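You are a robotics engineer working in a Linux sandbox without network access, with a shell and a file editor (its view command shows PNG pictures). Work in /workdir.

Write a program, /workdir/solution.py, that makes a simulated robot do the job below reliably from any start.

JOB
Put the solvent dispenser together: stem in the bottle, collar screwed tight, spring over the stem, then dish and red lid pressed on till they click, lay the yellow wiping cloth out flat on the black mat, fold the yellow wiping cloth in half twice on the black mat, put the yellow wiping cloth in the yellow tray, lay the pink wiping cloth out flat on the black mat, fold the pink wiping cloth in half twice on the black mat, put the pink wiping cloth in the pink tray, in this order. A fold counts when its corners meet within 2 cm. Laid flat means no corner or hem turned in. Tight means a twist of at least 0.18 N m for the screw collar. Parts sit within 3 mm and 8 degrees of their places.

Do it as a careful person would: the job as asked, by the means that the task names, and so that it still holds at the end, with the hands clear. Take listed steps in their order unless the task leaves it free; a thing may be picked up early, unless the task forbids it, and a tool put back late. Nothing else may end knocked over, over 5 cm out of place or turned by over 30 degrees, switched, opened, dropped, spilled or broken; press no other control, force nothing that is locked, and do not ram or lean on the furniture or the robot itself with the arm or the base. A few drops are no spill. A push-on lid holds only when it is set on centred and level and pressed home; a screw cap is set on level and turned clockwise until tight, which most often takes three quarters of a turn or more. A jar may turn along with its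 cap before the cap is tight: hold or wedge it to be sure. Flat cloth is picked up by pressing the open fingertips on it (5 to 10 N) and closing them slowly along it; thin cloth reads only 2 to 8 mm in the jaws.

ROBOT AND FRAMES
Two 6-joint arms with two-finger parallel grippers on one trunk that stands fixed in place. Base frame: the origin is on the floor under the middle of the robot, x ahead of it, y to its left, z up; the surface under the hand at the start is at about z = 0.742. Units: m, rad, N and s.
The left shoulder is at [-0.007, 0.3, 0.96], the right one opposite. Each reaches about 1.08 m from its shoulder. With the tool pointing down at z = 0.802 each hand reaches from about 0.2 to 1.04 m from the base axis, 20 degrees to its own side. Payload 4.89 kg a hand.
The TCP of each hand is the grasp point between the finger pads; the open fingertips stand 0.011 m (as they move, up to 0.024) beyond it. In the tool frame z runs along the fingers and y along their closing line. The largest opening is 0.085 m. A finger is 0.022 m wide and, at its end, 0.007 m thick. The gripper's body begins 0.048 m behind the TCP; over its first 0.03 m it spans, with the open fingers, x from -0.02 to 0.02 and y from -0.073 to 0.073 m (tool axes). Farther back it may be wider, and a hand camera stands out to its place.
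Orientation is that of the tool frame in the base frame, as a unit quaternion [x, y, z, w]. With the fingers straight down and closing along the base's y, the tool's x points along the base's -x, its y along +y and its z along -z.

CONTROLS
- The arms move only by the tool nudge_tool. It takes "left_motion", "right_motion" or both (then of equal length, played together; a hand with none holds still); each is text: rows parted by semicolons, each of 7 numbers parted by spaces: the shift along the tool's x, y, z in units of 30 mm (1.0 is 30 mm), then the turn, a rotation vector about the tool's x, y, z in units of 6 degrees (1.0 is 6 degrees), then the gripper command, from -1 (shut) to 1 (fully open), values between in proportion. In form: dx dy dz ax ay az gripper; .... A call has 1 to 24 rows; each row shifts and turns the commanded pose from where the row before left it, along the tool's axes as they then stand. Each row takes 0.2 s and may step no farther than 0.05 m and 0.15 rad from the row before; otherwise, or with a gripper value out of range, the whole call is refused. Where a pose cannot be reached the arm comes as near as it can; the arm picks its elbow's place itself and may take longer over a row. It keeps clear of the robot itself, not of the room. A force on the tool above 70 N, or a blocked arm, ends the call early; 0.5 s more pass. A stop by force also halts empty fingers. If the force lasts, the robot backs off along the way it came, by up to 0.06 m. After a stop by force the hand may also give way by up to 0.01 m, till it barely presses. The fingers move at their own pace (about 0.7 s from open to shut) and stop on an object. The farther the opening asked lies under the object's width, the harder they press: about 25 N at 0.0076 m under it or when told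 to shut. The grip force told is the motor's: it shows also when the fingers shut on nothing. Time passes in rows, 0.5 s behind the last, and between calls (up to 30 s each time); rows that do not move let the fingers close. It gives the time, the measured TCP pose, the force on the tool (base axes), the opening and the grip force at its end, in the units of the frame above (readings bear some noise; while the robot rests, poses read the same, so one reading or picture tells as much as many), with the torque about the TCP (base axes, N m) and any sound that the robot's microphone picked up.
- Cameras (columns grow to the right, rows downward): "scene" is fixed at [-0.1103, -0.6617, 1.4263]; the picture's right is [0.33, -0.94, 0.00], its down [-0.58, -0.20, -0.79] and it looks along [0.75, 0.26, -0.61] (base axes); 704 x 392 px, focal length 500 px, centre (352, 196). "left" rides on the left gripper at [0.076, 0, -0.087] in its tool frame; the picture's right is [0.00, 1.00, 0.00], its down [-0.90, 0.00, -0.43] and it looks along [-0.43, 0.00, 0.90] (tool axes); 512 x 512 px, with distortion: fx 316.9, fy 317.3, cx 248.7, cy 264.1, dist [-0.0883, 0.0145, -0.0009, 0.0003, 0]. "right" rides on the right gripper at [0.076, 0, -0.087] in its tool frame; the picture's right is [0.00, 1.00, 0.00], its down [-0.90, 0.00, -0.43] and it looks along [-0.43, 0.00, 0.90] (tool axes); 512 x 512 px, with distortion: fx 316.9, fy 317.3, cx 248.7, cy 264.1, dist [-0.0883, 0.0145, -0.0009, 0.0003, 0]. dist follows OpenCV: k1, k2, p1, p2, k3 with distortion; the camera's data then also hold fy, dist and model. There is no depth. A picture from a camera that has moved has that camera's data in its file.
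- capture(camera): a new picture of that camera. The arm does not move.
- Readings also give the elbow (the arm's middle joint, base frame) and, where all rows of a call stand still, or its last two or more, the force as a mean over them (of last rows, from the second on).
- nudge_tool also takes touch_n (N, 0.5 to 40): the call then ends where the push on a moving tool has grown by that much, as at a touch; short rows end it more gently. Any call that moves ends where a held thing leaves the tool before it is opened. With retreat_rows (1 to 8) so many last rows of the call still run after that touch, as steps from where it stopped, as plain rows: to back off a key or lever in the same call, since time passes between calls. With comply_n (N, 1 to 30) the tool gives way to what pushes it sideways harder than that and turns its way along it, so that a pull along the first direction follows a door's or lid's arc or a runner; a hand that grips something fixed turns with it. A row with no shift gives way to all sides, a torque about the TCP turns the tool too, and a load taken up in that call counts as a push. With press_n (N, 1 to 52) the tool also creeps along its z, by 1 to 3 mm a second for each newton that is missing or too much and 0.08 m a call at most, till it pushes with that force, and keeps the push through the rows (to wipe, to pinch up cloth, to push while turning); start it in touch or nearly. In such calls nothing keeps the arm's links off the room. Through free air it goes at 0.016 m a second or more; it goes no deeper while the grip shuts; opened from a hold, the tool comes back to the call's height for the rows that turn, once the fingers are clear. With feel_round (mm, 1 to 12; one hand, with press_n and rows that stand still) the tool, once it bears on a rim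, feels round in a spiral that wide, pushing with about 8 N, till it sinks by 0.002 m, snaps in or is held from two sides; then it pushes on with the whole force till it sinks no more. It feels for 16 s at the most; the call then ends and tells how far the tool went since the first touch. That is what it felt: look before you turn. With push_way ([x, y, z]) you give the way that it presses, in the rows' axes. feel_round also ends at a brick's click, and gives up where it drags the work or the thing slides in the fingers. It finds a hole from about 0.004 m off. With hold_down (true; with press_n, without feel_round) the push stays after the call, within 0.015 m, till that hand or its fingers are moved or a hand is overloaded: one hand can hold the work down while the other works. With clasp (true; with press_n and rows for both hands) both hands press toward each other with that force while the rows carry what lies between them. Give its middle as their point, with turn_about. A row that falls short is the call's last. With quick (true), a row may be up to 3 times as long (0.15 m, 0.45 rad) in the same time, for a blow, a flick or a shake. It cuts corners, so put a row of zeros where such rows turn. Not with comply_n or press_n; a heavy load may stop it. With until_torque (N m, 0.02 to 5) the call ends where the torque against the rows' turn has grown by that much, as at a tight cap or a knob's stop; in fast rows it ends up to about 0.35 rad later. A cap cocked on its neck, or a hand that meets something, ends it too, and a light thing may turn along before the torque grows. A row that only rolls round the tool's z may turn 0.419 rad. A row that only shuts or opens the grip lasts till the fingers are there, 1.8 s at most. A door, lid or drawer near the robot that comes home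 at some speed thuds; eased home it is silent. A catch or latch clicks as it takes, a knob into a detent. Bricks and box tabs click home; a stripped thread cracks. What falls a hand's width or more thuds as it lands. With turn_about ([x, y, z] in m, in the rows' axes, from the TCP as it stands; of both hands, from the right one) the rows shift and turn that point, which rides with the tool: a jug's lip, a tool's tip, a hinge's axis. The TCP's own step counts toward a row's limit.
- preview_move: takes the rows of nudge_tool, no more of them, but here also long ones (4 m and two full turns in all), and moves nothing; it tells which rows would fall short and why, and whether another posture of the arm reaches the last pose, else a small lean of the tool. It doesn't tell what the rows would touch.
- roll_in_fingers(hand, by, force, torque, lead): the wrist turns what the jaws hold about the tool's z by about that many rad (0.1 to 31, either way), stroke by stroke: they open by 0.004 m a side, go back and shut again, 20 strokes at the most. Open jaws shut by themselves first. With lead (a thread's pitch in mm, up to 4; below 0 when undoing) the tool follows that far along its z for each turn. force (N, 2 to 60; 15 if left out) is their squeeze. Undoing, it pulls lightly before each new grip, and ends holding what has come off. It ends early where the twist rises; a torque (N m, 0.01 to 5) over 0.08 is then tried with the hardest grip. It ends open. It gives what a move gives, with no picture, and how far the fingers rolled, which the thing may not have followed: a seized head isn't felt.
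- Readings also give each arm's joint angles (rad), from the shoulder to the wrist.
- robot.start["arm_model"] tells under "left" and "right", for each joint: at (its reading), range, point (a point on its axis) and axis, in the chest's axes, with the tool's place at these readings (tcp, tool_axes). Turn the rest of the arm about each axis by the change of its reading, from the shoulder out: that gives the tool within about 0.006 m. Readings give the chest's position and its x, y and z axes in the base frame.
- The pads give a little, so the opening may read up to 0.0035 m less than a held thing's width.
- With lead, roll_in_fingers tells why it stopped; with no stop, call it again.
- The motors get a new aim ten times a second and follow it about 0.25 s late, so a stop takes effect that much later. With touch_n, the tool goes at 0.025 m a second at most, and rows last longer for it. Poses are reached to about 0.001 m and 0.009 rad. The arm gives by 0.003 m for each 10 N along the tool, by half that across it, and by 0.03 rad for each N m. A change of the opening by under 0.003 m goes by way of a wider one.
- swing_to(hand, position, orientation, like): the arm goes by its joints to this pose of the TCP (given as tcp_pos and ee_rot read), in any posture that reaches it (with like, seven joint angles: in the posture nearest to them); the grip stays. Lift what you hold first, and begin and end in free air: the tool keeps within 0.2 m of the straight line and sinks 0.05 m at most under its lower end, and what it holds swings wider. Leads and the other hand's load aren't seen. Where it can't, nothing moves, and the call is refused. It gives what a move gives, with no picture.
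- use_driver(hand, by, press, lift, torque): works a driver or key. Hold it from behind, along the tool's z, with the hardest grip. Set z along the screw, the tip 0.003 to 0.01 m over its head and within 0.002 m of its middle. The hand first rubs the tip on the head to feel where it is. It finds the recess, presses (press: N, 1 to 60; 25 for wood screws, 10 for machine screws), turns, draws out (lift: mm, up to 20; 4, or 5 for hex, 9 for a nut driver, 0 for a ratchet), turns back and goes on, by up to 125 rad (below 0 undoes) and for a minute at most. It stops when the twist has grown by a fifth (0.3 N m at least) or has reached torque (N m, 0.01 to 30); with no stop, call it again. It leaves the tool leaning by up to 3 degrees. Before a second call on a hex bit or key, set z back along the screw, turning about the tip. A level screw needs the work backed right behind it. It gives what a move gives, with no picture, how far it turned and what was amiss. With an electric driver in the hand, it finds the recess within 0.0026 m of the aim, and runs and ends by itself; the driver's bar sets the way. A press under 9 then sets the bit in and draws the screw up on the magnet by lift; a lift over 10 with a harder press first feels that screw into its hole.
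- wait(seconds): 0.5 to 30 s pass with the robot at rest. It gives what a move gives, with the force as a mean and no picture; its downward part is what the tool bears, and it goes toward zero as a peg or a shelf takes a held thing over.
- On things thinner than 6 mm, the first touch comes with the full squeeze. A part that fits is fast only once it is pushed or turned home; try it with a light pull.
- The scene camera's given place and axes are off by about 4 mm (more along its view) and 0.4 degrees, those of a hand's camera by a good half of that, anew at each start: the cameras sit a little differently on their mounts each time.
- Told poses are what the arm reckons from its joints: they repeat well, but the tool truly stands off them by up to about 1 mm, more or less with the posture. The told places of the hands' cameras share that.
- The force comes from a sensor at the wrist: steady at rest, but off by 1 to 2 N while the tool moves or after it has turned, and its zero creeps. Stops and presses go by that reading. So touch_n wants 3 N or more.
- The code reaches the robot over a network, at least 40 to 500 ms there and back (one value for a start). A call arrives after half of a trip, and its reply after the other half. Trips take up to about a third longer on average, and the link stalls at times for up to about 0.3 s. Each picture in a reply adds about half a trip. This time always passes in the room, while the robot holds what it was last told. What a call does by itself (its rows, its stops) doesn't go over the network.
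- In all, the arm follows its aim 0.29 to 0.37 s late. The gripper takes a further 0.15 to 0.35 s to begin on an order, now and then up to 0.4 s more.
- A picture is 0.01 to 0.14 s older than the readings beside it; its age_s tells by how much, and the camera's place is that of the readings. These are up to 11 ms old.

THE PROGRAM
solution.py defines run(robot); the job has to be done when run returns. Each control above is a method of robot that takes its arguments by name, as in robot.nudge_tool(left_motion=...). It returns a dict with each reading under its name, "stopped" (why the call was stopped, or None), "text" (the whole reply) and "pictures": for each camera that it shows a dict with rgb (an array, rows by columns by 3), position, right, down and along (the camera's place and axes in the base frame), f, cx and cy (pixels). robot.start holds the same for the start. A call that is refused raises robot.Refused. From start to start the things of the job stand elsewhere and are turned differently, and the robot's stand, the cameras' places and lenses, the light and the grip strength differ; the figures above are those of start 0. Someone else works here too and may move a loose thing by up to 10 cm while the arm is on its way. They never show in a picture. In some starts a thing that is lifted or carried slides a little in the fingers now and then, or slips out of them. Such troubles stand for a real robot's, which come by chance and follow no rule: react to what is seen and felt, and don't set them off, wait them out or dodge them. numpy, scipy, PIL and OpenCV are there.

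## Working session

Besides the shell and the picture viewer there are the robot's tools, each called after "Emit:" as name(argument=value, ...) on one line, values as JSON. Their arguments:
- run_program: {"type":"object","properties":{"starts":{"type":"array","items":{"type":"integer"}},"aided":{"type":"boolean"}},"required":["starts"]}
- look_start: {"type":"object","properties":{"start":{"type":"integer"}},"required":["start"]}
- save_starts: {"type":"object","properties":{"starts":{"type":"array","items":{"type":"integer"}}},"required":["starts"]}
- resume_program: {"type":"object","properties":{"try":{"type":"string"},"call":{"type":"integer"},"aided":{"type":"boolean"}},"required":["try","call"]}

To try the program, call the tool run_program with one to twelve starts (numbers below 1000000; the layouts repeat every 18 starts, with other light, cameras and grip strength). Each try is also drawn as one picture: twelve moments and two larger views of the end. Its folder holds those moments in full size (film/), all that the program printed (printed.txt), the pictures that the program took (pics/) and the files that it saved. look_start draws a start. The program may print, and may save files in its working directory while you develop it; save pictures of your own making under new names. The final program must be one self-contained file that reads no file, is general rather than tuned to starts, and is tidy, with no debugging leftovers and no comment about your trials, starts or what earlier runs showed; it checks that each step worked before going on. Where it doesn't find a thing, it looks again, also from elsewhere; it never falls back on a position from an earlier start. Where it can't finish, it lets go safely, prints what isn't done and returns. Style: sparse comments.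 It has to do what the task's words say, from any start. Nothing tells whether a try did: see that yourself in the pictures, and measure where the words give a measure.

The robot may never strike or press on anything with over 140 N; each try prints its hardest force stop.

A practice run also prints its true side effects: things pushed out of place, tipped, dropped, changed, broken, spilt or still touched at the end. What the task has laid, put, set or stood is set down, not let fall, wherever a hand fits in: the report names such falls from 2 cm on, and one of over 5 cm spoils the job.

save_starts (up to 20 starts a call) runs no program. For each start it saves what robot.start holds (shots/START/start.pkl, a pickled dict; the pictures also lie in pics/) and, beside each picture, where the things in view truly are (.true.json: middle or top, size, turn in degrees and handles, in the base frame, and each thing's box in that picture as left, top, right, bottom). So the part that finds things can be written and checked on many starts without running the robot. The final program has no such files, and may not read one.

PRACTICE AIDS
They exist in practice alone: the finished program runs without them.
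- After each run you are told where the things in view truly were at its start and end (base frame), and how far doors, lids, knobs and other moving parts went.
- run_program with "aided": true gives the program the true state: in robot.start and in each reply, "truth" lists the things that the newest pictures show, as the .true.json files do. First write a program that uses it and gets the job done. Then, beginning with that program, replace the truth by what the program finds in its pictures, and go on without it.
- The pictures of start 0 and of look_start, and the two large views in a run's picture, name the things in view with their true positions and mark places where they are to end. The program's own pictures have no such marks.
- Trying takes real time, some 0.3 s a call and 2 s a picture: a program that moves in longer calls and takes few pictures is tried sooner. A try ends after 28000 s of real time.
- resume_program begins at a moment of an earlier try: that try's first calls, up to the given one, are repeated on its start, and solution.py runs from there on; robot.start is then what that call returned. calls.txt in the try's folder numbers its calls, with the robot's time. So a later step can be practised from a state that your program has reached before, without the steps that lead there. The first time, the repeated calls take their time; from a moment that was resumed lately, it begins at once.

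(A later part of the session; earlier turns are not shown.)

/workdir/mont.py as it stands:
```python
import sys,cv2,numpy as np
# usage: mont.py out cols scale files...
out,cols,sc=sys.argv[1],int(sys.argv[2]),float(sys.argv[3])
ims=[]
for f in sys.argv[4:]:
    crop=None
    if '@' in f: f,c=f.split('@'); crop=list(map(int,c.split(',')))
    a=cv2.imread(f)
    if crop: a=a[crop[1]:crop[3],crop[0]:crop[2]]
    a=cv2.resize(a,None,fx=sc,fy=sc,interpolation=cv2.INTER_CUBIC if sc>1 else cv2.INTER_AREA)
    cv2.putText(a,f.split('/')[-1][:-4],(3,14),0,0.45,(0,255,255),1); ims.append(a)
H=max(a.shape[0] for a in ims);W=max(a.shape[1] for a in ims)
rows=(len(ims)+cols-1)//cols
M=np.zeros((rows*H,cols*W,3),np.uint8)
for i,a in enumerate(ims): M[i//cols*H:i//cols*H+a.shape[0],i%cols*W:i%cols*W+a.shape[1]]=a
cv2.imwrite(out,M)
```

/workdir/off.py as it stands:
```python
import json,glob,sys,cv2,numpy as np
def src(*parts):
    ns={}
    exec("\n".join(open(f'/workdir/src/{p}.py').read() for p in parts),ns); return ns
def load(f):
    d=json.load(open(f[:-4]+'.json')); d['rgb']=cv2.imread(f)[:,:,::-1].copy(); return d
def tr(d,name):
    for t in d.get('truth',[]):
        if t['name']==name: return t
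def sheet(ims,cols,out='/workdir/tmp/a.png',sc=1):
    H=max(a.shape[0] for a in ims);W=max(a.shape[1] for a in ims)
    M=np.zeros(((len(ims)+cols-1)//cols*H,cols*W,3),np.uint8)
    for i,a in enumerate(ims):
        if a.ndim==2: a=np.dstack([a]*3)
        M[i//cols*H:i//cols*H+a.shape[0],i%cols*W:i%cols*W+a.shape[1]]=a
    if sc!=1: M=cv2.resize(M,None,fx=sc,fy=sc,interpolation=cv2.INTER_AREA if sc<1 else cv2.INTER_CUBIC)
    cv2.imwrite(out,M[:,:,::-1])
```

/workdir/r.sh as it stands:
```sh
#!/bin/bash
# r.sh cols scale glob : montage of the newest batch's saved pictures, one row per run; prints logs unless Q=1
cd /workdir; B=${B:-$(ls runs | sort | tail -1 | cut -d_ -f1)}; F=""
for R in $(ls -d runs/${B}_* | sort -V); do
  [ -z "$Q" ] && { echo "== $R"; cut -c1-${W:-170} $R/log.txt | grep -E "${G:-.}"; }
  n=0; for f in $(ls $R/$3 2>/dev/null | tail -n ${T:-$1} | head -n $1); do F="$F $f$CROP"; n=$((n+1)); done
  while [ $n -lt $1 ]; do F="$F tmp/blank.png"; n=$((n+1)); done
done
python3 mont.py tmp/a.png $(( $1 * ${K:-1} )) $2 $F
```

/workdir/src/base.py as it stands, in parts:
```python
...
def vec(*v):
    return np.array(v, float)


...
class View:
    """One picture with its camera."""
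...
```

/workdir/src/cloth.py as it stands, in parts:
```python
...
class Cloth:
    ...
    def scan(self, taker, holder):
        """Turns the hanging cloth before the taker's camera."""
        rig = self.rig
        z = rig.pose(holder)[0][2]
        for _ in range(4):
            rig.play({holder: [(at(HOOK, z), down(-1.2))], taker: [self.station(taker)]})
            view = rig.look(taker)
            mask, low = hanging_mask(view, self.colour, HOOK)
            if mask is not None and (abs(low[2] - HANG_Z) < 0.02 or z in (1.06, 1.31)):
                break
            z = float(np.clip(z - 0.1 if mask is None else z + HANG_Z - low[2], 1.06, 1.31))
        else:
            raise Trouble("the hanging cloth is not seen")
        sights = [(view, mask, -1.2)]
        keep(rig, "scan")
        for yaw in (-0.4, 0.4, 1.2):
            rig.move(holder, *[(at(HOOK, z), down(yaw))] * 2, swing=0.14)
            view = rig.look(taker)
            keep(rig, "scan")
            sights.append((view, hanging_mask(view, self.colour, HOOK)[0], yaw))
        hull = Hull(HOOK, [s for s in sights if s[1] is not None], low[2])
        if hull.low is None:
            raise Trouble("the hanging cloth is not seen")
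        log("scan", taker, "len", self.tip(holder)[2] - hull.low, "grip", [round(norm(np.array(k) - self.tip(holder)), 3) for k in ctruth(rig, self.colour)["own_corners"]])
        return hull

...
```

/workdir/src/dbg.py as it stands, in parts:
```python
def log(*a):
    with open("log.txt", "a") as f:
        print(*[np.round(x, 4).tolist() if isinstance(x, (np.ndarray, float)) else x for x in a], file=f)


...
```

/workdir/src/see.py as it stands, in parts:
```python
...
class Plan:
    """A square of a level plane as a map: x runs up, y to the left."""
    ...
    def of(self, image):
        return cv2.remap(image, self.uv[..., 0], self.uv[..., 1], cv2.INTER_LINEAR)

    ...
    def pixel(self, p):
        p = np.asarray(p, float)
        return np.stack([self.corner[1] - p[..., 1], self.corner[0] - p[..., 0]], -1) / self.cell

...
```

Emit:
run_program(starts=[234,252,270,288,306,324,211,229,247,265,283,301], aided=true)

```text
start 234: the program ran to its end; ended at 199 s after 121 calls; force stops 0; side effects: none; picture: runs/017_start234/film.png
truly, at the start (base frame, m): pump stem middle [0.967, -0.609, 0.751], turned 172.0 degrees; bronze spring middle [0.89, -0.495, 0.748], turned 4.0 degrees; screw collar middle [0.825, -0.502, 0.749], turned 12.0 degrees; steel dish middle [0.868, -0.578, 0.749], turned 90.0 degrees; red dust lid middle [0.947, -0.46, 0.748], turned 152.0 degrees; yellow wiping cloth middle [0.534, -0.106, 0.755], its own corners [[0.466, -0.011, 0.74], [0.477, -0.12, 0.741], [0.483, -0.166, 0.755], [0.662, -0.058, 0.741]], 33% lying open; black mat top [0.6, -0.435, 0.742], turned -90.0 degrees; yellow tray top [0.517, -0.729, 0.744], turned -86.0 degrees; pink wiping cloth middle [0.79, -0.099, 0.758], its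 own corners [[0.779, -0.095, 0.741], [0.834, -0.173, 0.779], [0.75, -0.104, 0.774], [0.823, -0.014, 0.741]], 25% lying open; pink tray top [0.766, -0.727, 0.744], turned -90.0 degrees; brass thumb nut middle [0.545, 0.067, 0.748], turned -90.0 degrees; brass thumb nut middle [0.607, 0.067, 0.748], turned -90.0 degrees; mist hood middle [0.545, 0.128, 0.765], turned -90.0 degrees; mist hood middle [0.607, 0.128, 0.765], turned -90.0 degrees; red link plug middle [0.67, 0.13, 0.752], turned -90.0 degrees; mist hood middle [0.545, 0.19, 0.765], turned -90.0 degrees
truly, at the end (base frame, m): pump stem middle [0.967, -0.609, 0.751], turned 172.0 degrees; bronze spring middle [0.89, -0.495, 0.748], turned 4.0 degrees; screw collar middle [0.825, -0.502, 0.749], turned 12.0 degrees; steel dish middle [0.868, -0.578, 0.749], turned 90.0 degrees; red dust lid middle [0.947, -0.46, 0.748], turned 152.0 degrees; yellow wiping cloth middle [0.534, -0.106, 0.755], its own corners [[0.466, -0.011, 0.74], [0.477, -0.12, 0.741], [0.483, -0.166, 0.755], [0.662, -0.058, 0.741]], 33% lying open; black mat top [0.6, -0.435, 0.742], turned -90.0 degrees; yellow tray top [0.517, -0.729, 0.744], turned -86.0 degrees; pink wiping cloth middle [0.574, -0.427, 0.745], its own corners [[0.561, -0.309, 0.743], [0.677, -0.277, 0.744], [0.71, -0.553, 0.744], [0.48, -0.543, 0.746]], 76% lying open; pink tray top [0.766, -0.727, 0.744], turned -90.0 degrees; brass thumb nut middle [0.545, 0.067, 0.748], turned -90.0 degrees; dispenser bottle middle [0.84, -0.435, 0.786], turned -90.0 degrees; yellow tray middle [0.517, -0.729, 0.755], turned -86.0 degrees

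start 252: the program ran to its end; ended at 282 s after 168 calls; force stops 0; side effects: wk pink is still touched; picture: runs/017_start252/film.png
truly, at the start (base frame, m): pump stem middle [0.967, -0.609, 0.751], turned 172.0 degrees; bronze spring middle [0.89, -0.495, 0.748], turned 4.0 degrees; screw collar middle [0.825, -0.502, 0.749], turned 12.0 degrees; steel dish middle [0.868, -0.578, 0.749], turned 90.0 degrees; red dust lid middle [0.947, -0.46, 0.748], turned 152.0 degrees; yellow wiping cloth middle [0.534, -0.106, 0.755], its own corners [[0.466, -0.011, 0.74], [0.477, -0.12, 0.741], [0.483, -0.166, 0.755], [0.662, -0.058, 0.741]], 33% lying open; black mat top [0.6, -0.435, 0.742], turned -90.0 degrees; yellow tray top [0.517, -0.729, 0.744], turned -86.0 degrees; pink wiping cloth middle [0.79, -0.099, 0.758], its own corners [[0.779, -0.095, 0.741], [0.834, -0.173, 0.779], [0.75, -0.104, 0.774], [0.823, -0.014, 0.741]], 25% lying open; pink tray top [0.766, -0.727, 0.744], turned -90.0 degrees; mist hood middle [0.545, 0.128, 0.765], turned -90.0 degrees; brass thumb nut middle [0.545, 0.067, 0.748], turned -90.0 degrees; yellow tray middle [0.517, -0.729, 0.755], turned -86.0 degrees; mist hood middle [0.607, 0.128, 0.765], turned -90.0 degrees; brass thumb nut middle [0.607, 0.067, 0.748], turned -90.0 degrees; mist hood middle [0.545, 0.19, 0.765], turned -90.0 degrees
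truly, at the end (base frame, m): pump stem middle [0.967, -0.609, 0.751], turned 172.0 degrees; bronze spring middle [0.89, -0.495, 0.748], turned 4.0 degrees; screw collar middle [0.825, -0.502, 0.749], turned 12.0 degrees; steel dish middle [0.868, -0.578, 0.749], turned 90.0 degrees; red dust lid middle [0.947, -0.46, 0.748], turned 152.0 degrees; yellow wiping cloth middle [0.534, -0.106, 0.755], its own corners [[0.466, -0.011, 0.74], [0.477, -0.12, 0.741], [0.483, -0.166, 0.755], [0.662, -0.058, 0.741]], 33% lying open; black mat top [0.6, -0.435, 0.742], turned -90.0 degrees; yellow tray top [0.517, -0.729, 0.744], turned -86.0 degrees; pink wiping cloth middle [0.511, -0.054, 1.158], its own corners [[0.475, -0.06, 0.993], [0.531, -0.015, 1.059], [0.494, -0.013, 1.22], [0.531, -0.029, 1.114]], 12% lying open; pink tray top [0.766, -0.727, 0.744], turned -90.0 degrees; mist hood middle [0.545, 0.19, 0.765], turned -90.0 degrees; mist hood middle [0.545, 0.128, 0.765], turned -90.0 degrees; mist hood middle [0.607, 0.19, 0.765], turned -90.0 degrees; mist hood middle [0.607, 0.128, 0.765], turned -90.0 degrees; brass thumb nut middle [0.545, 0.067, 0.748], turned -90.0 degrees; brass thumb nut middle [0.607, 0.067, 0.748], turned -90.0 degrees

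start 270: the program ran to its end; ended at 210 s after 121 calls; force stops 0; side effects: none; picture: runs/017_start270/film.png
truly, at the start (base frame, m): pump stem middle [0.967, -0.609, 0.751], turned 172.0 degrees; bronze spring middle [0.89, -0.495, 0.748], turned 4.0 degrees; screw collar middle [0.825, -0.502, 0.749], turned 12.0 degrees; steel dish middle [0.868, -0.578, 0.749], turned 90.0 degrees; red dust lid middle [0.947, -0.46, 0.748], turned 152.0 degrees; yellow wiping cloth middle [0.534, -0.106, 0.755], its own corners [[0.466, -0.011, 0.74], [0.477, -0.12, 0.741], [0.483, -0.166, 0.755], [0.662, -0.058, 0.741]], 33% lying open; black mat top [0.6, -0.435, 0.742], turned -90.0 degrees; yellow tray top [0.517, -0.729, 0.744], turned -86.0 degrees; pink wiping cloth middle [0.79, -0.099, 0.758], its own corners [[0.779, -0.095, 0.741], [0.834, -0.173, 0.779], [0.75, -0.104, 0.774], [0.823, -0.014, 0.741]], 25% lying open; pink tray top [0.766, -0.727, 0.744], turned -90.0 degrees; brass thumb nut middle [0.545, 0.067, 0.748], turned -90.0 degrees; mist hood middle [0.545, 0.128, 0.765], turned -90.0 degrees; brass thumb nut middle [0.607, 0.067, 0.748], turned -90.0 degrees; mist hood middle [0.607, 0.128, 0.765], turned -90.0 degrees; mist hood middle [0.545, 0.19, 0.765], turned -90.0 degrees; yellow tray middle [0.517, -0.729, 0.755], turned -86.0 degrees
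truly, at the end (base frame, m): pump stem middle [0.967, -0.609, 0.751], turned 172.0 degrees; bronze spring middle [0.89, -0.495, 0.748], turned 4.0 degrees; screw collar middle [0.825, -0.502, 0.749], turned 12.0 degrees; steel dish middle [0.868, -0.578, 0.749], turned 90.0 degrees; red dust lid middle [0.947, -0.46, 0.748], turned 152.0 degrees; yellow wiping cloth middle [0.566, -0.429, 0.744], its own corners [[0.473, -0.311, 0.743], [0.681, -0.284, 0.752], [0.704, -0.558, 0.744], [0.493, -0.567, 0.743]], 85% lying open; black mat top [0.6, -0.435, 0.742], turned -90.0 degrees; yellow tray top [0.517, -0.729, 0.744], turned -86.0 degrees; pink wiping cloth middle [0.79, -0.099, 0.758], its own corners [[0.779, -0.095, 0.741], [0.834, -0.173, 0.779], [0.75, -0.104, 0.774], [0.823, -0.014, 0.741]], 25% lying open; pink tray top [0.766, -0.727, 0.744], turned -90.0 degrees; dispenser bottle middle [0.84, -0.435, 0.786], turned -90.0 degrees; yellow tray middle [0.517, -0.729, 0.755], turned -86.0 degrees

start 288: the program ran to its end; ended at 226 s after 124 calls; force stops 0; side effects: none; picture: runs/017_start288/film.png
truly, at the start (base frame, m): pump stem middle [0.967, -0.609, 0.751], turned 172.0 degrees; bronze spring middle [0.89, -0.495, 0.748], turned 4.0 degrees; screw collar middle [0.825, -0.502, 0.749], turned 12.0 degrees; steel dish middle [0.868, -0.578, 0.749], turned 90.0 degrees; red dust lid middle [0.947, -0.46, 0.748], turned 152.0 degrees; yellow wiping cloth middle [0.534, -0.106, 0.755], its own corners [[0.466, -0.011, 0.74], [0.477, -0.12, 0.741], [0.483, -0.166, 0.755], [0.662, -0.058, 0.741]], 33% lying open; black mat top [0.6, -0.435, 0.742], turned -90.0 degrees; yellow tray top [0.517, -0.729, 0.744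], turned -86.0 degrees; pink wiping cloth middle [0.79, -0.099, 0.758], its own corners [[0.779, -0.095, 0.741], [0.834, -0.173, 0.779], [0.75, -0.104, 0.774], [0.823, -0.014, 0.741]], 25% lying open; pink tray top [0.766, -0.727, 0.744], turned -90.0 degrees; brass thumb nut middle [0.545, 0.067, 0.748], turned -90.0 degrees; brass thumb nut middle [0.607, 0.067, 0.748], turned -90.0 degrees; mist hood middle [0.545, 0.128, 0.765], turned -90.0 degrees; mist hood middle [0.607, 0.128, 0.765], turned -90.0 degrees; yellow tray middle [0.517, -0.729, 0.755], turned -86.0 degrees; red link plug middle [0.67, 0.13, 0.752], turned -90.0 degrees
truly, at the end (base frame, m): pump stem middle [0.967, -0.609, 0.751], turned 172.0 degrees; bronze spring middle [0.89, -0.495, 0.748], turned 4.0 degrees; screw collar middle [0.825, -0.502, 0.749], turned 12.0 degrees; steel dish middle [0.868, -0.578, 0.749], turned 90.0 degrees; red dust lid middle [0.947, -0.46, 0.748], turned 152.0 degrees; yellow wiping cloth middle [0.548, -0.397, 0.747], its own corners [[0.539, -0.586, 0.751], [0.601, -0.393, 0.743], [0.546, -0.267, 0.743], [0.702, -0.384, 0.744]], 59% lying open; black mat top [0.6, -0.435, 0.742], turned -90.0 degrees; yellow tray top [0.517, -0.729, 0.744], turned -86.0 degrees; pink wiping cloth middle [0.79, -0.099, 0.758], its own corners [[0.779, -0.095, 0.741], [0.834, -0.173, 0.779], [0.75, -0.104, 0.774], [0.823, -0.014, 0.741]], 25% lying open; pink tray top [0.766, -0.727, 0.744], turned -90.0 degrees; red link plug middle [0.67, 0.13, 0.752], turned -90.0 degrees; dispenser bottle middle [0.84, -0.435, 0.786], turned -90.0 degrees; blue battery cell middle [0.75, 0.156, 0.753], turned 90.0 degrees; blue battery cell middle [0.75, 0.11, 0.753], turned 90.0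 degrees; blue battery cell middle [0.75, 0.064, 0.753], turned -90.0 degrees; yellow tray middle [0.517, -0.729, 0.755], turned -86.0 degrees

start 306: the program ran to its end; ended at 222 s after 123 calls; force stops 0; side effects: none; picture: runs/017_start306/film.png
truly, at the start (base frame, m): pump stem middle [0.967, -0.609, 0.751], turned 172.0 degrees; bronze spring middle [0.89, -0.495, 0.748], turned 4.0 degrees; screw collar middle [0.825, -0.502, 0.749], turned 12.0 degrees; steel dish middle [0.868, -0.578, 0.749], turned 90.0 degrees; red dust lid middle [0.947, -0.46, 0.748], turned 152.0 degrees; yellow wiping cloth middle [0.534, -0.106, 0.755], its own corners [[0.466, -0.011, 0.74], [0.477, -0.12, 0.741], [0.483, -0.166, 0.755], [0.662, -0.058, 0.741]], 33% lying open; black mat top [0.6, -0.435, 0.742], turned -90.0 degrees; yellow tray top [0.517, -0.729, 0.744], turned -86.0 degrees; pink wiping cloth middle [0.79, -0.099, 0.758], its own corners [[0.779, -0.095, 0.741], [0.834, -0.173, 0.779], [0.75, -0.104, 0.774], [0.823, -0.014, 0.741]], 25% lying open; pink tray top [0.766, -0.727, 0.744], turned -90.0 degrees; brass thumb nut middle [0.545, 0.067, 0.748], turned -90.0 degrees; mist hood middle [0.545, 0.128, 0.765], turned -90.0 degrees; brass thumb nut middle [0.607, 0.067, 0.748], turned -90.0 degrees; mist hood middle [0.607, 0.128, 0.765], turned -90.0 degrees; mist hood middle [0.545, 0.19, 0.765], turned -90.0 degrees; mist hood middle [0.607, 0.19, 0.765], turned -90.0 degrees
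truly, at the end (base frame, m): pump stem middle [0.967, -0.609, 0.751], turned 172.0 degrees; bronze spring middle [0.89, -0.495, 0.748], turned 4.0 degrees; screw collar middle [0.825, -0.502, 0.749], turned 12.0 degrees; steel dish middle [0.868, -0.578, 0.749], turned 90.0 degrees; red dust lid middle [0.947, -0.46, 0.748], turned 152.0 degrees; yellow wiping cloth middle [0.534, -0.106, 0.755], its own corners [[0.466, -0.011, 0.74], [0.477, -0.12, 0.741], [0.483, -0.166, 0.755], [0.662, -0.058, 0.741]], 33% lying open; black mat top [0.6, -0.435, 0.742], turned -90.0 degrees; yellow tray top [0.517, -0.729, 0.744], turned -86.0 degrees; pink wiping cloth middle [0.578, -0.417, 0.746], its own corners [[0.724, -0.537, 0.743], [0.464, -0.54, 0.743], [0.459, -0.287, 0.744], [0.683, -0.276, 0.743]], 84% lying open; pink tray top [0.766, -0.727, 0.744], turned -90.0 degrees; mist hood middle [0.545, 0.128, 0.765], turned -90.0 degrees; mist hood middle [0.545, 0.19, 0.765], turned -90.0 degrees; mist hood middle [0.607, 0.128, 0.765], turned -90.0 degrees; brass thumb nut middle [0.545, 0.067, 0.748], turned -90.0 degrees; mist hood middle [0.607, 0.19, 0.765], turned -90.0 degrees; brass thumb nut middle [0.607, 0.067, 0.748], turned -90.0 degrees

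start 324: the program ran to its end; ended at 163 s after 81 calls; force stops 0; side effects: none; picture: runs/017_start324/film.png
truly, at the start (base frame, m): pump stem middle [0.967, -0.609, 0.751], turned 172.0 degrees; bronze spring middle [0.89, -0.495, 0.748], turned 4.0 degrees; screw collar middle [0.825, -0.502, 0.749], turned 12.0 degrees; steel dish middle [0.868, -0.578, 0.749], turned 90.0 degrees; red dust lid middle [0.947, -0.46, 0.748], turned 152.0 degrees; yellow wiping cloth middle [0.534, -0.106, 0.755], its own corners [[0.466, -0.011, 0.74], [0.477, -0.12, 0.741], [0.483, -0.166, 0.755], [0.662, -0.058, 0.741]], 33% lying open; black mat top [0.6, -0.435, 0.742], turned -90.0 degrees; yellow tray top [0.517, -0.729, 0.744], turned -86.0 degrees; pink wiping cloth middle [0.79, -0.099, 0.758], its own corners [[0.779, -0.095, 0.741], [0.834, -0.173, 0.779], [0.75, -0.104, 0.774], [0.823, -0.014, 0.741]], 25% lying open; pink tray top [0.766, -0.727, 0.744], turned -90.0 degrees; brass thumb nut middle [0.545, 0.067, 0.748], turned -90.0 degrees; brass thumb nut middle [0.607, 0.067, 0.748], turned -90.0 degrees; mist hood middle [0.545, 0.128, 0.765], turned -90.0 degrees; mist hood middle [0.607, 0.128, 0.765], turned -90.0 degrees; red link plug middle [0.67, 0.13, 0.752], turned -90.0 degrees; mist hood middle [0.545, 0.19, 0.765], turned -90.0 degrees
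truly, at the end (base frame, m): pump stem middle [0.967, -0.609, 0.751], turned 172.0 degrees; bronze spring middle [0.89, -0.495, 0.748], turned 4.0 degrees; screw collar middle [0.825, -0.502, 0.749], turned 12.0 degrees; steel dish middle [0.868, -0.578, 0.749], turned 90.0 degrees; red dust lid middle [0.947, -0.46, 0.748], turned 152.0 degrees; yellow wiping cloth middle [0.534, -0.106, 0.755], its own corners [[0.466, -0.011, 0.74], [0.477, -0.12, 0.741], [0.483, -0.166, 0.755], [0.662, -0.058, 0.741]], 33% lying open; black mat top [0.6, -0.435, 0.742], turned -90.0 degrees; yellow tray top [0.517, -0.729, 0.744], turned -86.0 degrees; pink wiping cloth middle [0.571, -0.427, 0.746], its own corners [[0.696, -0.285, 0.744], [0.496, -0.317, 0.744], [0.473, -0.53, 0.754], [0.672, -0.545, 0.743]], 83% lying open; pink tray top [0.766, -0.727, 0.744], turned -90.0 degrees; dispenser bottle middle [0.84, -0.435, 0.786], turned -90.0 degrees; yellow tray middle [0.517, -0.729, 0.755], turned -86.0 degrees

start 211: the program ran to its end; ended at 242 s after 164 calls; force stops 0; side effects: wk pink is still touched; picture: runs/017_start211/film.png
truly, at the start (base frame, m): pump stem middle [0.886, -0.233, 0.751], turned 169.0 degrees; bronze spring middle [0.777, -0.287, 0.748], turned -23.0 degrees; screw collar middle [0.829, -0.593, 0.749], turned -56.0 degrees; steel dish middle [0.874, -0.338, 0.749], turned 174.0 degrees; red dust lid middle [0.926, -0.456, 0.748], turned 153.0 degrees; yellow wiping cloth middle [0.513, -0.213, 0.756], its own corners [[0.465, -0.128, 0.746], [0.452, -0.229, 0.741], [0.46, -0.273, 0.749], [0.643, -0.163, 0.741]], 34% lying open; black mat top [0.55, -0.485, 0.742], turned -90.0 degrees; yellow tray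 top [0.485, -0.771, 0.744], turned -93.0 degrees; pink wiping cloth middle [0.765, -0.183, 0.762], its own corners [[0.783, -0.186, 0.746], [0.797, -0.268, 0.764], [0.741, -0.188, 0.799], [0.791, -0.073, 0.741]], 27% lying open; pink tray top [0.731, -0.778, 0.744], turned -83.0 degrees; mist hood middle [0.495, 0.078, 0.765], turned -90.0 degrees; brass thumb nut middle [0.495, 0.017, 0.748], turned -90.0 degrees; mist hood middle [0.557, 0.078, 0.765], turned -90.0 degrees; brass thumb nut middle [0.557, 0.017, 0.748], turned -90.0 degrees; mist hood middle [0.495, 0.14, 0.765], turned -90.0 degrees; yellow tray middle [0.485, -0.771, 0.755], turned -93.0 degrees
truly, at the end (base frame, m): pump stem middle [0.886, -0.233, 0.751], turned 169.0 degrees; bronze spring middle [0.777, -0.287, 0.748], turned -23.0 degrees; screw collar middle [0.829, -0.593, 0.749], turned -56.0 degrees; steel dish middle [0.874, -0.338, 0.749], turned 174.0 degrees; red dust lid middle [0.926, -0.456, 0.748], turned 153.0 degrees; yellow wiping cloth middle [0.513, -0.213, 0.756], its own corners [[0.465, -0.128, 0.746], [0.452, -0.229, 0.741], [0.46, -0.273, 0.749], [0.643, -0.163, 0.741]], 34% lying open; black mat top [0.55, -0.485, 0.742], turned -90.0 degrees; yellow tray top [0.485, -0.771, 0.744], turned -93.0 degrees; pink wiping cloth middle [0.522, -0.055, 1.21], its own corners [[0.48, -0.079, 1.108], [0.549, -0.076, 1.075], [0.516, -0.04, 1.193], [0.478, -0.003, 1.295]], 10% lying open; pink tray top [0.731, -0.778, 0.744], turned -83.0 degrees; mist hood middle [0.495, 0.14, 0.765], turned -90.0 degrees; mist hood middle [0.557, 0.14, 0.765], turned -90.0 degrees; mist hood middle [0.495, 0.078, 0.765], turned -90.0 degrees; mist hood middle [0.557, 0.078, 0.765], turned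 -90.0 degrees; brass thumb nut middle [0.495, 0.017, 0.748], turned -90.0 degrees; red link plug middle [0.62, 0.08, 0.752], turned -90.0 degrees

start 229: the program ran to its end; ended at 236 s after 124 calls; force stops 0; side effects: none; picture: runs/017_start229/film.png
truly, at the start (base frame, m): pump stem middle [0.886, -0.233, 0.751], turned 169.0 degrees; bronze spring middle [0.777, -0.287, 0.748], turned -23.0 degrees; screw collar middle [0.829, -0.593, 0.749], turned -56.0 degrees; steel dish middle [0.874, -0.338, 0.749], turned 174.0 degrees; red dust lid middle [0.926, -0.456, 0.748], turned 153.0 degrees; yellow wiping cloth middle [0.513, -0.213, 0.756], its own corners [[0.465, -0.128, 0.746], [0.452, -0.229, 0.741], [0.46, -0.273, 0.749], [0.643, -0.163, 0.741]], 34% lying open; black mat top [0.55, -0.485, 0.742], turned -90.0 degrees; yellow tray top [0.485, -0.771, 0.744], turned -93.0 degrees; pink wiping cloth middle [0.765, -0.183, 0.762], its own corners [[0.783, -0.186, 0.746], [0.797, -0.268, 0.764], [0.741, -0.188, 0.799], [0.791, -0.073, 0.741]], 27% lying open; pink tray top [0.731, -0.778, 0.744], turned -83.0 degrees; mist hood middle [0.557, 0.078, 0.765], turned -90.0 degrees; brass thumb nut middle [0.557, 0.017, 0.748], turned -90.0 degrees; mist hood middle [0.495, 0.078, 0.765], turned -90.0 degrees; brass thumb nut middle [0.495, 0.017, 0.748], turned -90.0 degrees; red link plug middle [0.62, 0.08, 0.752], turned -90.0 degrees; mist hood middle [0.557, 0.14, 0.765], turned -90.0 degrees
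truly, at the end (base frame, m): pump stem middle [0.886, -0.233, 0.751], turned 169.0 degrees; bronze spring middle [0.777, -0.287, 0.748], turned -23.0 degrees; screw collar middle [0.829, -0.593, 0.749], turned -56.0 degrees; steel dish middle [0.874, -0.338, 0.749], turned 174.0 degrees; red dust lid middle [0.926, -0.456, 0.748], turned 153.0 degrees; yellow wiping cloth middle [0.513, -0.213, 0.756], its own corners [[0.465, -0.128, 0.746], [0.452, -0.229, 0.741], [0.46, -0.273, 0.749], [0.643, -0.163, 0.741]], 34% lying open; black mat top [0.55, -0.485, 0.742], turned -90.0 degrees; yellow tray top [0.485, -0.771, 0.744], turned -93.0 degrees; pink wiping cloth middle [0.518, -0.488, 0.745], its own corners [[0.647, -0.632, 0.743], [0.645, -0.368, 0.743], [0.45, -0.354, 0.744], [0.472, -0.573, 0.743]], 84% lying open; pink tray top [0.731, -0.778, 0.744], turned -83.0 degrees; brass thumb nut middle [0.495, 0.017, 0.748], turned -90.0 degrees; brass thumb nut middle [0.557, 0.017, 0.748], turned -90.0 degrees; dispenser bottle middle [0.79, -0.485, 0.786], turned -90.0 degrees; yellow tray middle [0.485, -0.771, 0.755], turned -93.0 degrees

start 247: the program ran to its end; ended at 181 s after 111 calls; force stops 0; side effects: none; picture: runs/017_start247/film.png
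truly, at the start (base frame, m): pump stem middle [0.886, -0.233, 0.751], turned 169.0 degrees; bronze spring middle [0.777, -0.287, 0.748], turned -23.0 degrees; screw collar middle [0.829, -0.593, 0.749], turned -56.0 degrees; steel dish middle [0.874, -0.338, 0.749], turned 174.0 degrees; red dust lid middle [0.926, -0.456, 0.748], turned 153.0 degrees; yellow wiping cloth middle [0.513, -0.213, 0.756], its own corners [[0.465, -0.128, 0.746], [0.452, -0.229, 0.741], [0.46, -0.273, 0.749], [0.643, -0.163, 0.741]], 34% lying open; black mat top [0.55, -0.485, 0.742], turned -90.0 degrees; yellow tray top [0.485, -0.771, 0.744], turned -93.0 degrees; pink wiping cloth middle [0.765, -0.183, 0.762], its own corners [[0.783, -0.186, 0.746], [0.797, -0.268, 0.764], [0.741, -0.188, 0.799], [0.791, -0.073, 0.741]], 27% lying open; pink tray top [0.731, -0.778, 0.744], turned -83.0 degrees; mist hood middle [0.495, 0.078, 0.765], turned -90.0 degrees; mist hood middle [0.557, 0.078, 0.765], turned -90.0 degrees; brass thumb nut middle [0.495, 0.017, 0.748], turned -90.0 degrees; brass thumb nut middle [0.557, 0.017, 0.748], turned -90.0 degrees; mist hood middle [0.495, 0.14, 0.765], turned -90.0 degrees; mist hood middle [0.557, 0.14, 0.765], turned -90.0 degrees
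truly, at the end (base frame, m): pump stem middle [0.886, -0.233, 0.751], turned 169.0 degrees; bronze spring middle [0.777, -0.287, 0.748], turned -23.0 degrees; screw collar middle [0.829, -0.593, 0.749], turned -56.0 degrees; steel dish middle [0.874, -0.338, 0.749], turned 174.0 degrees; red dust lid middle [0.926, -0.456, 0.748], turned 153.0 degrees; yellow wiping cloth middle [0.513, -0.213, 0.756], its own corners [[0.465, -0.128, 0.746], [0.452, -0.229, 0.741], [0.46, -0.273, 0.749], [0.643, -0.163, 0.741]], 34% lying open; black mat top [0.55, -0.485, 0.742], turned -90.0 degrees; yellow tray top [0.485, -0.771, 0.744], turned -93.0 degrees; pink wiping cloth middle [0.554, -0.489, 0.744], its own corners [[0.412, -0.367, 0.743], [0.682, -0.348, 0.743], [0.691, -0.624, 0.746], [0.444, -0.613, 0.743]], 95% lying open; pink tray top [0.731, -0.778, 0.744], turned -83.0 degrees; dispenser bottle middle [0.79, -0.485, 0.786], turned -90.0 degrees; yellow tray middle [0.485, -0.771, 0.755], turned -93.0 degrees

start 265: the program ran to its end; ended at 242 s after 120 calls; force stops 0; side effects: none; picture: runs/017_start265/film.png
truly, at the start (base frame, m): pump stem middle [0.886, -0.233, 0.751], turned 169.0 degrees; bronze spring middle [0.777, -0.287, 0.748], turned -23.0 degrees; screw collar middle [0.829, -0.593, 0.749], turned -56.0 degrees; steel dish middle [0.874, -0.338, 0.749], turned 174.0 degrees; red dust lid middle [0.926, -0.456, 0.748], turned 153.0 degrees; yellow wiping cloth middle [0.513, -0.213, 0.756], its own corners [[0.465, -0.128, 0.746], [0.452, -0.229, 0.741], [0.46, -0.273, 0.749], [0.643, -0.163, 0.741]], 34% lying open; black mat top [0.55, -0.485, 0.742], turned -90.0 degrees; yellow tray top [0.485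, -0.771, 0.744], turned -93.0 degrees; pink wiping cloth middle [0.765, -0.183, 0.762], its own corners [[0.783, -0.186, 0.746], [0.797, -0.268, 0.764], [0.741, -0.188, 0.799], [0.791, -0.073, 0.741]], 27% lying open; pink tray top [0.731, -0.778, 0.744], turned -83.0 degrees; brass thumb nut middle [0.557, 0.017, 0.748], turned -90.0 degrees; mist hood middle [0.557, 0.078, 0.765], turned -90.0 degrees; brass thumb nut middle [0.495, 0.017, 0.748], turned -90.0 degrees; mist hood middle [0.495, 0.078, 0.765], turned -90.0 degrees; red link plug middle [0.62, 0.08, 0.752], turned -90.0 degrees; blue battery cell middle [0.7, 0.014, 0.753], turned -90.0 degrees
truly, at the end (base frame, m): pump stem middle [0.886, -0.233, 0.751], turned 169.0 degrees; bronze spring middle [0.777, -0.287, 0.748], turned -23.0 degrees; screw collar middle [0.829, -0.593, 0.749], turned -56.0 degrees; steel dish middle [0.874, -0.338, 0.749], turned 174.0 degrees; red dust lid middle [0.926, -0.456, 0.748], turned 153.0 degrees; yellow wiping cloth middle [0.513, -0.213, 0.756], its own corners [[0.465, -0.128, 0.746], [0.452, -0.229, 0.741], [0.46, -0.273, 0.749], [0.643, -0.163, 0.741]], 34% lying open; black mat top [0.55, -0.485, 0.742], turned -90.0 degrees; yellow tray top [0.485, -0.771, 0.744], turned -93.0 degrees; pink wiping cloth middle [0.69, -0.755, 0.762], its own corners [[0.805, -0.757, 0.745], [0.677, -0.664, 0.788], [0.605, -0.648, 0.743], [0.695, -0.816, 0.748]], 34% lying open; pink tray top [0.731, -0.778, 0.744], turned -83.0 degrees; pink tray middle [0.731, -0.778, 0.755], turned -83.0 degrees; mist hood middle [0.495, 0.078, 0.765], turned -90.0 degrees; mist hood middle [0.557, 0.078, 0.765], turned -90.0 degrees; brass thumb nut middle [0.495, 0.017, 0.748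], turned -90.0 degrees; brass thumb nut middle [0.557, 0.017, 0.748], turned -90.0 degrees; yellow tray middle [0.485, -0.771, 0.755], turned -93.0 degrees

start 283: the program ran to its end; ended at 126 s after 87 calls; force stops 0; side effects: none; picture: runs/017_start283/film.png
truly, at the start (base frame, m): pump stem middle [0.886, -0.233, 0.751], turned 169.0 degrees; bronze spring middle [0.777, -0.287, 0.748], turned -23.0 degrees; screw collar middle [0.829, -0.593, 0.749], turned -56.0 degrees; steel dish middle [0.874, -0.338, 0.749], turned 174.0 degrees; red dust lid middle [0.926, -0.456, 0.748], turned 153.0 degrees; yellow wiping cloth middle [0.513, -0.213, 0.756], its own corners [[0.465, -0.128, 0.746], [0.452, -0.229, 0.741], [0.46, -0.273, 0.749], [0.643, -0.163, 0.741]], 34% lying open; black mat top [0.55, -0.485, 0.742], turned -90.0 degrees; yellow tray top [0.485, -0.771, 0.744], turned -93.0 degrees; pink wiping cloth middle [0.765, -0.183, 0.762], its own corners [[0.783, -0.186, 0.746], [0.797, -0.268, 0.764], [0.741, -0.188, 0.799], [0.791, -0.073, 0.741]], 27% lying open; pink tray top [0.731, -0.778, 0.744], turned -83.0 degrees; brass thumb nut middle [0.557, 0.017, 0.748], turned -90.0 degrees; mist hood middle [0.557, 0.078, 0.765], turned -90.0 degrees; brass thumb nut middle [0.495, 0.017, 0.748], turned -90.0 degrees; mist hood middle [0.495, 0.078, 0.765], turned -90.0 degrees; red link plug middle [0.62, 0.08, 0.752], turned -90.0 degrees; blue battery cell middle [0.7, 0.014, 0.753], turned -90.0 degrees
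truly, at the end (base frame, m): pump stem middle [0.886, -0.233, 0.751], turned 169.0 degrees; bronze spring middle [0.777, -0.287, 0.748], turned -23.0 degrees; screw collar middle [0.829, -0.593, 0.749], turned -56.0 degrees; steel dish middle [0.874, -0.338, 0.749], turned 174.0 degrees; red dust lid middle [0.926, -0.456, 0.748], turned 153.0 degrees; yellow wiping cloth middle [0.614, -0.468, 0.748], its own corners [[0.609, -0.638, 0.768], [0.472, -0.449, 0.755], [0.633, -0.302, 0.762], [0.541, -0.472, 0.744]], 55% lying open; black mat top [0.55, -0.485, 0.742], turned -90.0 degrees; yellow tray top [0.485, -0.771, 0.744], turned -93.0 degrees; pink wiping cloth middle [0.765, -0.183, 0.762], its own corners [[0.783, -0.186, 0.746], [0.797, -0.268, 0.764], [0.741, -0.188, 0.799], [0.791, -0.073, 0.741]], 27% lying open; pink tray top [0.731, -0.778, 0.744], turned -83.0 degrees; brass thumb nut middle [0.495, 0.017, 0.748], turned -90.0 degrees; brass thumb nut middle [0.557, 0.017, 0.748], turned -90.0 degrees; dispenser bottle middle [0.79, -0.485, 0.786], turned -90.0 degrees; yellow tray middle [0.485, -0.771, 0.755], turned -93.0 degrees

start 301: the program ran to its end; ended at 227 s after 135 calls; force stops 0; side effects: none; picture: runs/017_start301/film.png
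truly, at the start (base frame, m): pump stem middle [0.886, -0.233, 0.751], turned 169.0 degrees; bronze spring middle [0.777, -0.287, 0.748], turned -23.0 degrees; screw collar middle [0.829, -0.593, 0.749], turned -56.0 degrees; steel dish middle [0.874, -0.338, 0.749], turned 174.0 degrees; red dust lid middle [0.926, -0.456, 0.748], turned 153.0 degrees; yellow wiping cloth middle [0.513, -0.213, 0.756], its own corners [[0.465, -0.128, 0.746], [0.452, -0.229, 0.741], [0.46, -0.273, 0.749], [0.643, -0.163, 0.741]], 34% lying open; black mat top [0.55, -0.485, 0.742], turned -90.0 degrees; yellow tray top [0.485, -0.771, 0.744], turned -93.0 degrees; pink wiping cloth middle [0.765, -0.183, 0.762], its own corners [[0.783, -0.186, 0.746], [0.797, -0.268, 0.764], [0.741, -0.188, 0.799], [0.791, -0.073, 0.741]], 27% lying open; pink tray top [0.731, -0.778, 0.744], turned -83.0 degrees; brass thumb nut middle [0.495, 0.017, 0.748], turned -90.0 degrees; mist hood middle [0.495, 0.078, 0.765], turned -90.0 degrees; brass thumb nut middle [0.557, 0.017, 0.748], turned -90.0 degrees; mist hood middle [0.557, 0.078, 0.765], turned -90.0 degrees; mist hood middle [0.495, 0.14, 0.765], turned -90.0 degrees; mist hood middle [0.557, 0.14, 0.765], turned -90.0 degrees
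truly, at the end (base frame, m): pump stem middle [0.886, -0.233, 0.751], turned 169.0 degrees; bronze spring middle [0.777, -0.287, 0.748], turned -23.0 degrees; screw collar middle [0.829, -0.593, 0.749], turned -56.0 degrees; steel dish middle [0.874, -0.338, 0.749], turned 174.0 degrees; red dust lid middle [0.926, -0.456, 0.748], turned 153.0 degrees; yellow wiping cloth middle [0.478, -0.477, 0.748], its own corners [[0.589, -0.445, 0.753], [0.395, -0.343, 0.743], [0.591, -0.498, 0.749], [0.464, -0.652, 0.747]], 45% lying open; black mat top [0.55, -0.485, 0.742], turned -90.0 degrees; yellow tray top [0.485, -0.771, 0.744], turned -93.0 degrees; pink wiping cloth middle [0.765, -0.183, 0.762], its own corners [[0.783, -0.186, 0.746], [0.797, -0.268, 0.764], [0.741, -0.188, 0.799], [0.791, -0.073, 0.741]], 27% lying open; pink tray top [0.731, -0.778, 0.744], turned -83.0 degrees; dispenser bottle middle [0.79, -0.485, 0.786], turned -90.0 degrees; yellow tray middle [0.485, -0.771, 0.755], turned -93.0 degrees
```

```bash
cd /workdir; for r in runs/017_*; do echo -n "== ${r#*start} "; python3 - $r/log.txt <<'E'
import sys,re
out=[]
for l in open(sys.argv[1]):
    w=l.split()
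    if w[0]=='var': out.append(w[2])
    if w[0]=='scan': g=eval(l[l.index('['):]); out.append(f"{w[1][0]}:len{float(w[3]):.2f},g{min(g):.3f}")
    if w[0]=='took': out.append(f"({float(w[1])*1000:.1f})")
    if w[0]=='relay': out.append(f"R{w[1]}p{w[2]}")
    if w[0]=='pinched': out.append("P"+"/".join(f"{x*1000:.1f}" for x in eval(l[8:])))
    if w[0]=='T' and w[1]!='heap': out.append(f"\n      {w[1]}={l.split(']] ')[1].split()[0]}")
    if w[0]=='TROUBLE': out.append(l.strip())
print(" ".join(out))
E
done; Q=1 K=3 ./r.sh 4 0.26 'v*_lay.png'
```

```text
== 211 pink P2.1 l:len0.29,g0.098 (2.3) r:len0.26,g0.111 (3.7) l:len0.21,g0.042 (2.8) r:len0.20,g0.019 (3.2) l:len0.19,g0.054 (3.2) r:len0.17,g0.031 (3.2) l:len0.17,g0.059 (3.2) r:len0.18,g0.033 (3.2) TROUBLE no corner
== 229 pink P3.5 l:len0.24,g0.063 (1.6) r:len0.25,g0.035 (2.4) l:len0.24,g0.064 (1.9) r:len0.27,g0.034 (2.9) 
      lay=0.53 R2p3 P2.4/2.4 
      lay=0.89 R0p0 P1.9/2.4 
      lay=0.84 R1p3 P3.2/2.4 
      lay=0.84
== 234 pink P3.9 l:len0.24,g0.081 (1.3) r:len0.29,g0.041 (2.1) l:len0.26,g0.068 (2.1) r:len0.27,g0.047 (2.1) 
      lay=0.56 R0p3 P2.3/8.3 
      lay=0.87 R1p0 P1.6/2.3 
      lay=0.89 R2p3 P2.9/3.1 
      lay=0.76
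== 247 pink P4.1 l:len0.24,g0.057 (2.8) r:len0.26,g0.044 (2.0) l:len0.25,g0.037 (1.5) r:len0.28,g0.036 (2.0) 
      lay=0.59 R2p3 P2.4/2.8 
      lay=0.94 R0p0 P2.8/2.0 
      lay=0.95 R1p3 TROUBLE a place is out of reach
== 252 pink P3.9 l:len0.17,g0.054 (2.3) r:len0.21,g0.037 (2.9) l:len0.21,g0.029 (2.3) r:len0.18,g0.026 (3.6) l:len0.19,g0.021 (2.3) r:len0.20,g0.026 (2.3) l:len0.21,g0.042 (4.4) r:len0.15,g0.033 (2.3) TROUBLE no corner
== 265 pink P4.0 l:len0.21,g0.070 (1.6) r:len0.31,g0.047 (1.9) 
      lay=0.66 R2p3 P2.4/1.6 
      lay=0.99 R0p0 P2.9/2.9 
      lay=0.94 R1p3 P2.4/1.9 
      lay=0.88 P2.4/2.9 
      fold1=0.54 P2.4 
      fold2=0.28 P1.9 
      end=0.34
== 270 yellow P2.0 l:len0.30,g0.046 (1.6) r:len0.28,g0.032 (2.4) l:len0.32,g0.035 (1.6) r:len0.28,g0.032 (1.6) 
      lay=0.6 R1p3 P2.0/2.4 
      lay=0.94 R2p0 P2.8/2.4 
      lay=0.85 R0p3 P2.4/2.0 
      lay=0.85
== 283 yellow P4.3 l:len0.24,g0.027 (2.0) r:len0.28,g0.024 (2.0) l:len0.29,g0.031 (1.6) r:len0.27,g0.032 (2.3) 
      lay=0.55 R0p0 TROUBLE a place is out of reach
== 288 yellow P7.3 l:len0.24,g0.042 (2.5) r:len0.26,g0.038 (2.0) l:len0.29,g0.033 (2.0) r:len0.29,g0.034 (2.5) 
      lay=0.45 R0p0 P2.0/2.5 
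      lay=0.47 R1p3 P4.7/2.5 
      lay=0.5 R2p0 P3.5/2.0 
      lay=0.59
== 301 yellow P1.5 l:len0.29,g0.045 (1.5) r:len0.29,g0.025 (0.0) r:len0.28,g0.024 (1.9) l:len0.27,g0.046 (1.5) r:len0.28,g0.031 (2.3) 
      lay=0.33 R2p0 P2.3/0.0 
      lay=0.34 R0p3 P1.9/1.9 
      lay=0.48 R1p0 P3.0/4.2 
      lay=0.45
== 306 pink P5.6 l:len0.13,g0.006 (1.5) r:len0.25,g0.042 (1.9) l:len0.29,g0.040 (1.9) r:len0.29,g0.028 (2.5) 
      lay=0.54 R2p3 P2.8/7.7 
      lay=0.65 R0p0 P4.3/2.5 
      lay=0.84 R1p3 P1.9/2.8 
      lay=0.84
== 324 pink P4.1 l:len0.26,g0.086 (3.2) r:len0.33,g0.017 (2.0) 
      lay=0.68 R1p0 P2.4/2.0 
      lay=0.94 R2p3 P3.2/2.4 
      lay=0.87 R0p0 P2.4/3.6 
      lay=0.83
```

View /workdir/tmp/a.png

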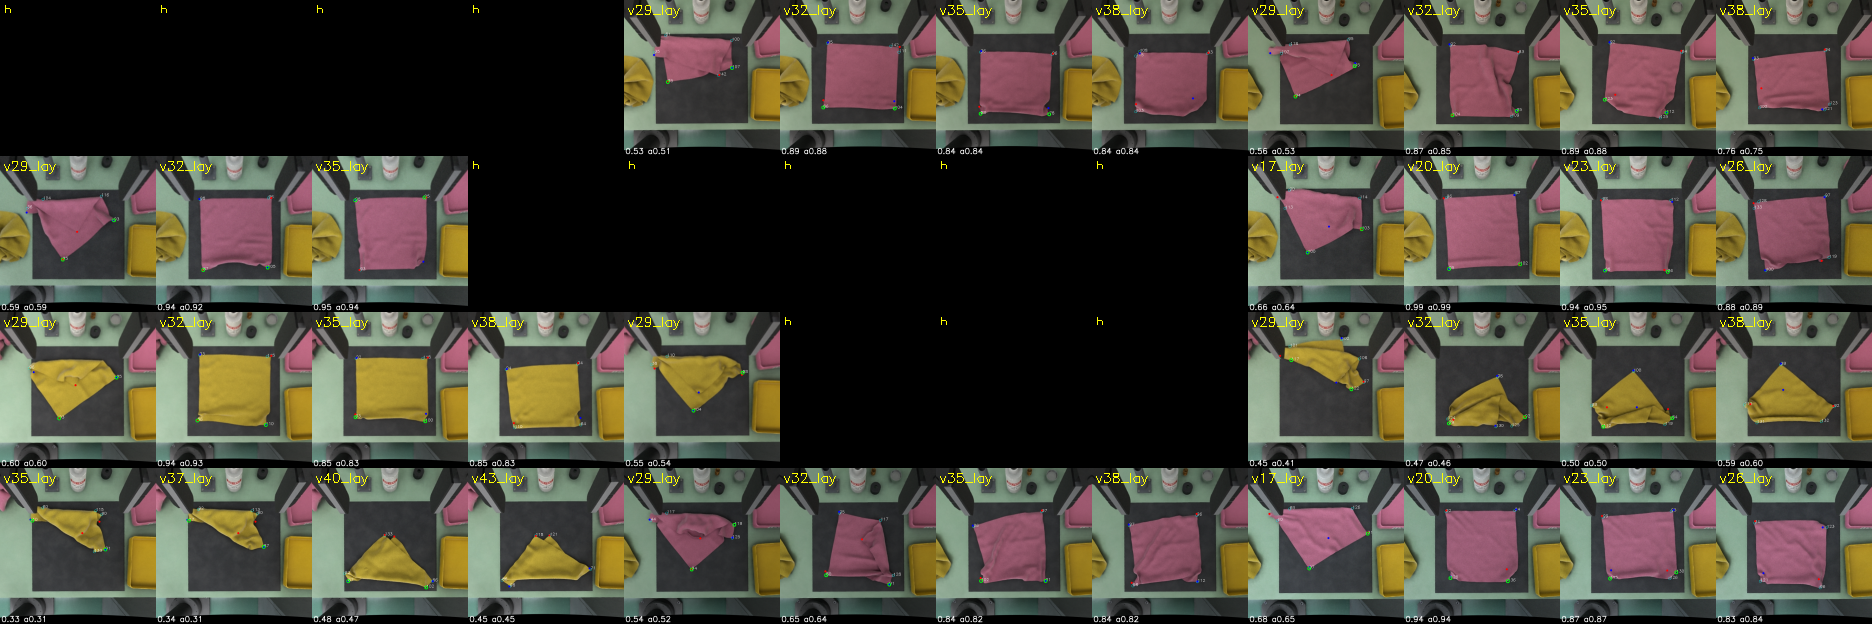

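```bash
cd /workdir; cat > z1.py <<'E'
from off import *
ns=src('base','see','csee'); globals().update(ns)
ims=[]
for s in (229,234,247,265,270,324):
    L=[l.split() for l in open(f'runs/017_start{s}/log.txt') if l.startswith('relay')]
    for k,f in enumerate(sorted(glob.glob(f'runs/017_start{s}/s*_lay.png'))[1:4]):
        d=load(f); v=View(d); mat=vec(.6,-.435,0) if s%18==0 else vec(.55,-.485,0)
        pl=Plan(v,mat,.18,.745,.0006); im=pl.of(v.rgb)[380:].copy()
        im=np.clip((im.astype(float)-40)*1.5,0,255).astype(np.uint8)
        t=[x for x in d['truth'] if 'cloth' in x['name'] and abs(x['centre'][1]-mat[1])<.1][0]
        for c in t['own_corners']:
            j,i=pl.pixel(c); cv2.circle(im,(int(j),int(i)-380),3,(0,0,255),-1)
        cv2.putText(im,f"{s} R{L[k][1]} p{L[k][2]} {t['lies_open']}",(150,20),0,.7,(255,255,255),2); ims.append(im)
    while len(ims)%3: ims.append(ims[-1]*0)
sheet(ims,3)
E
python3 z1.py; python3 mont.py tmp/b.png 8 0.42 $(ls runs/017_start211/v*_pre.png) $(ls runs/017_start252/v*_pre.png) $(ls runs/017_start288/v*_pre.png) $(ls runs/017_start301/v*_pre.png | tail -4)
```

```text
(no output)
```

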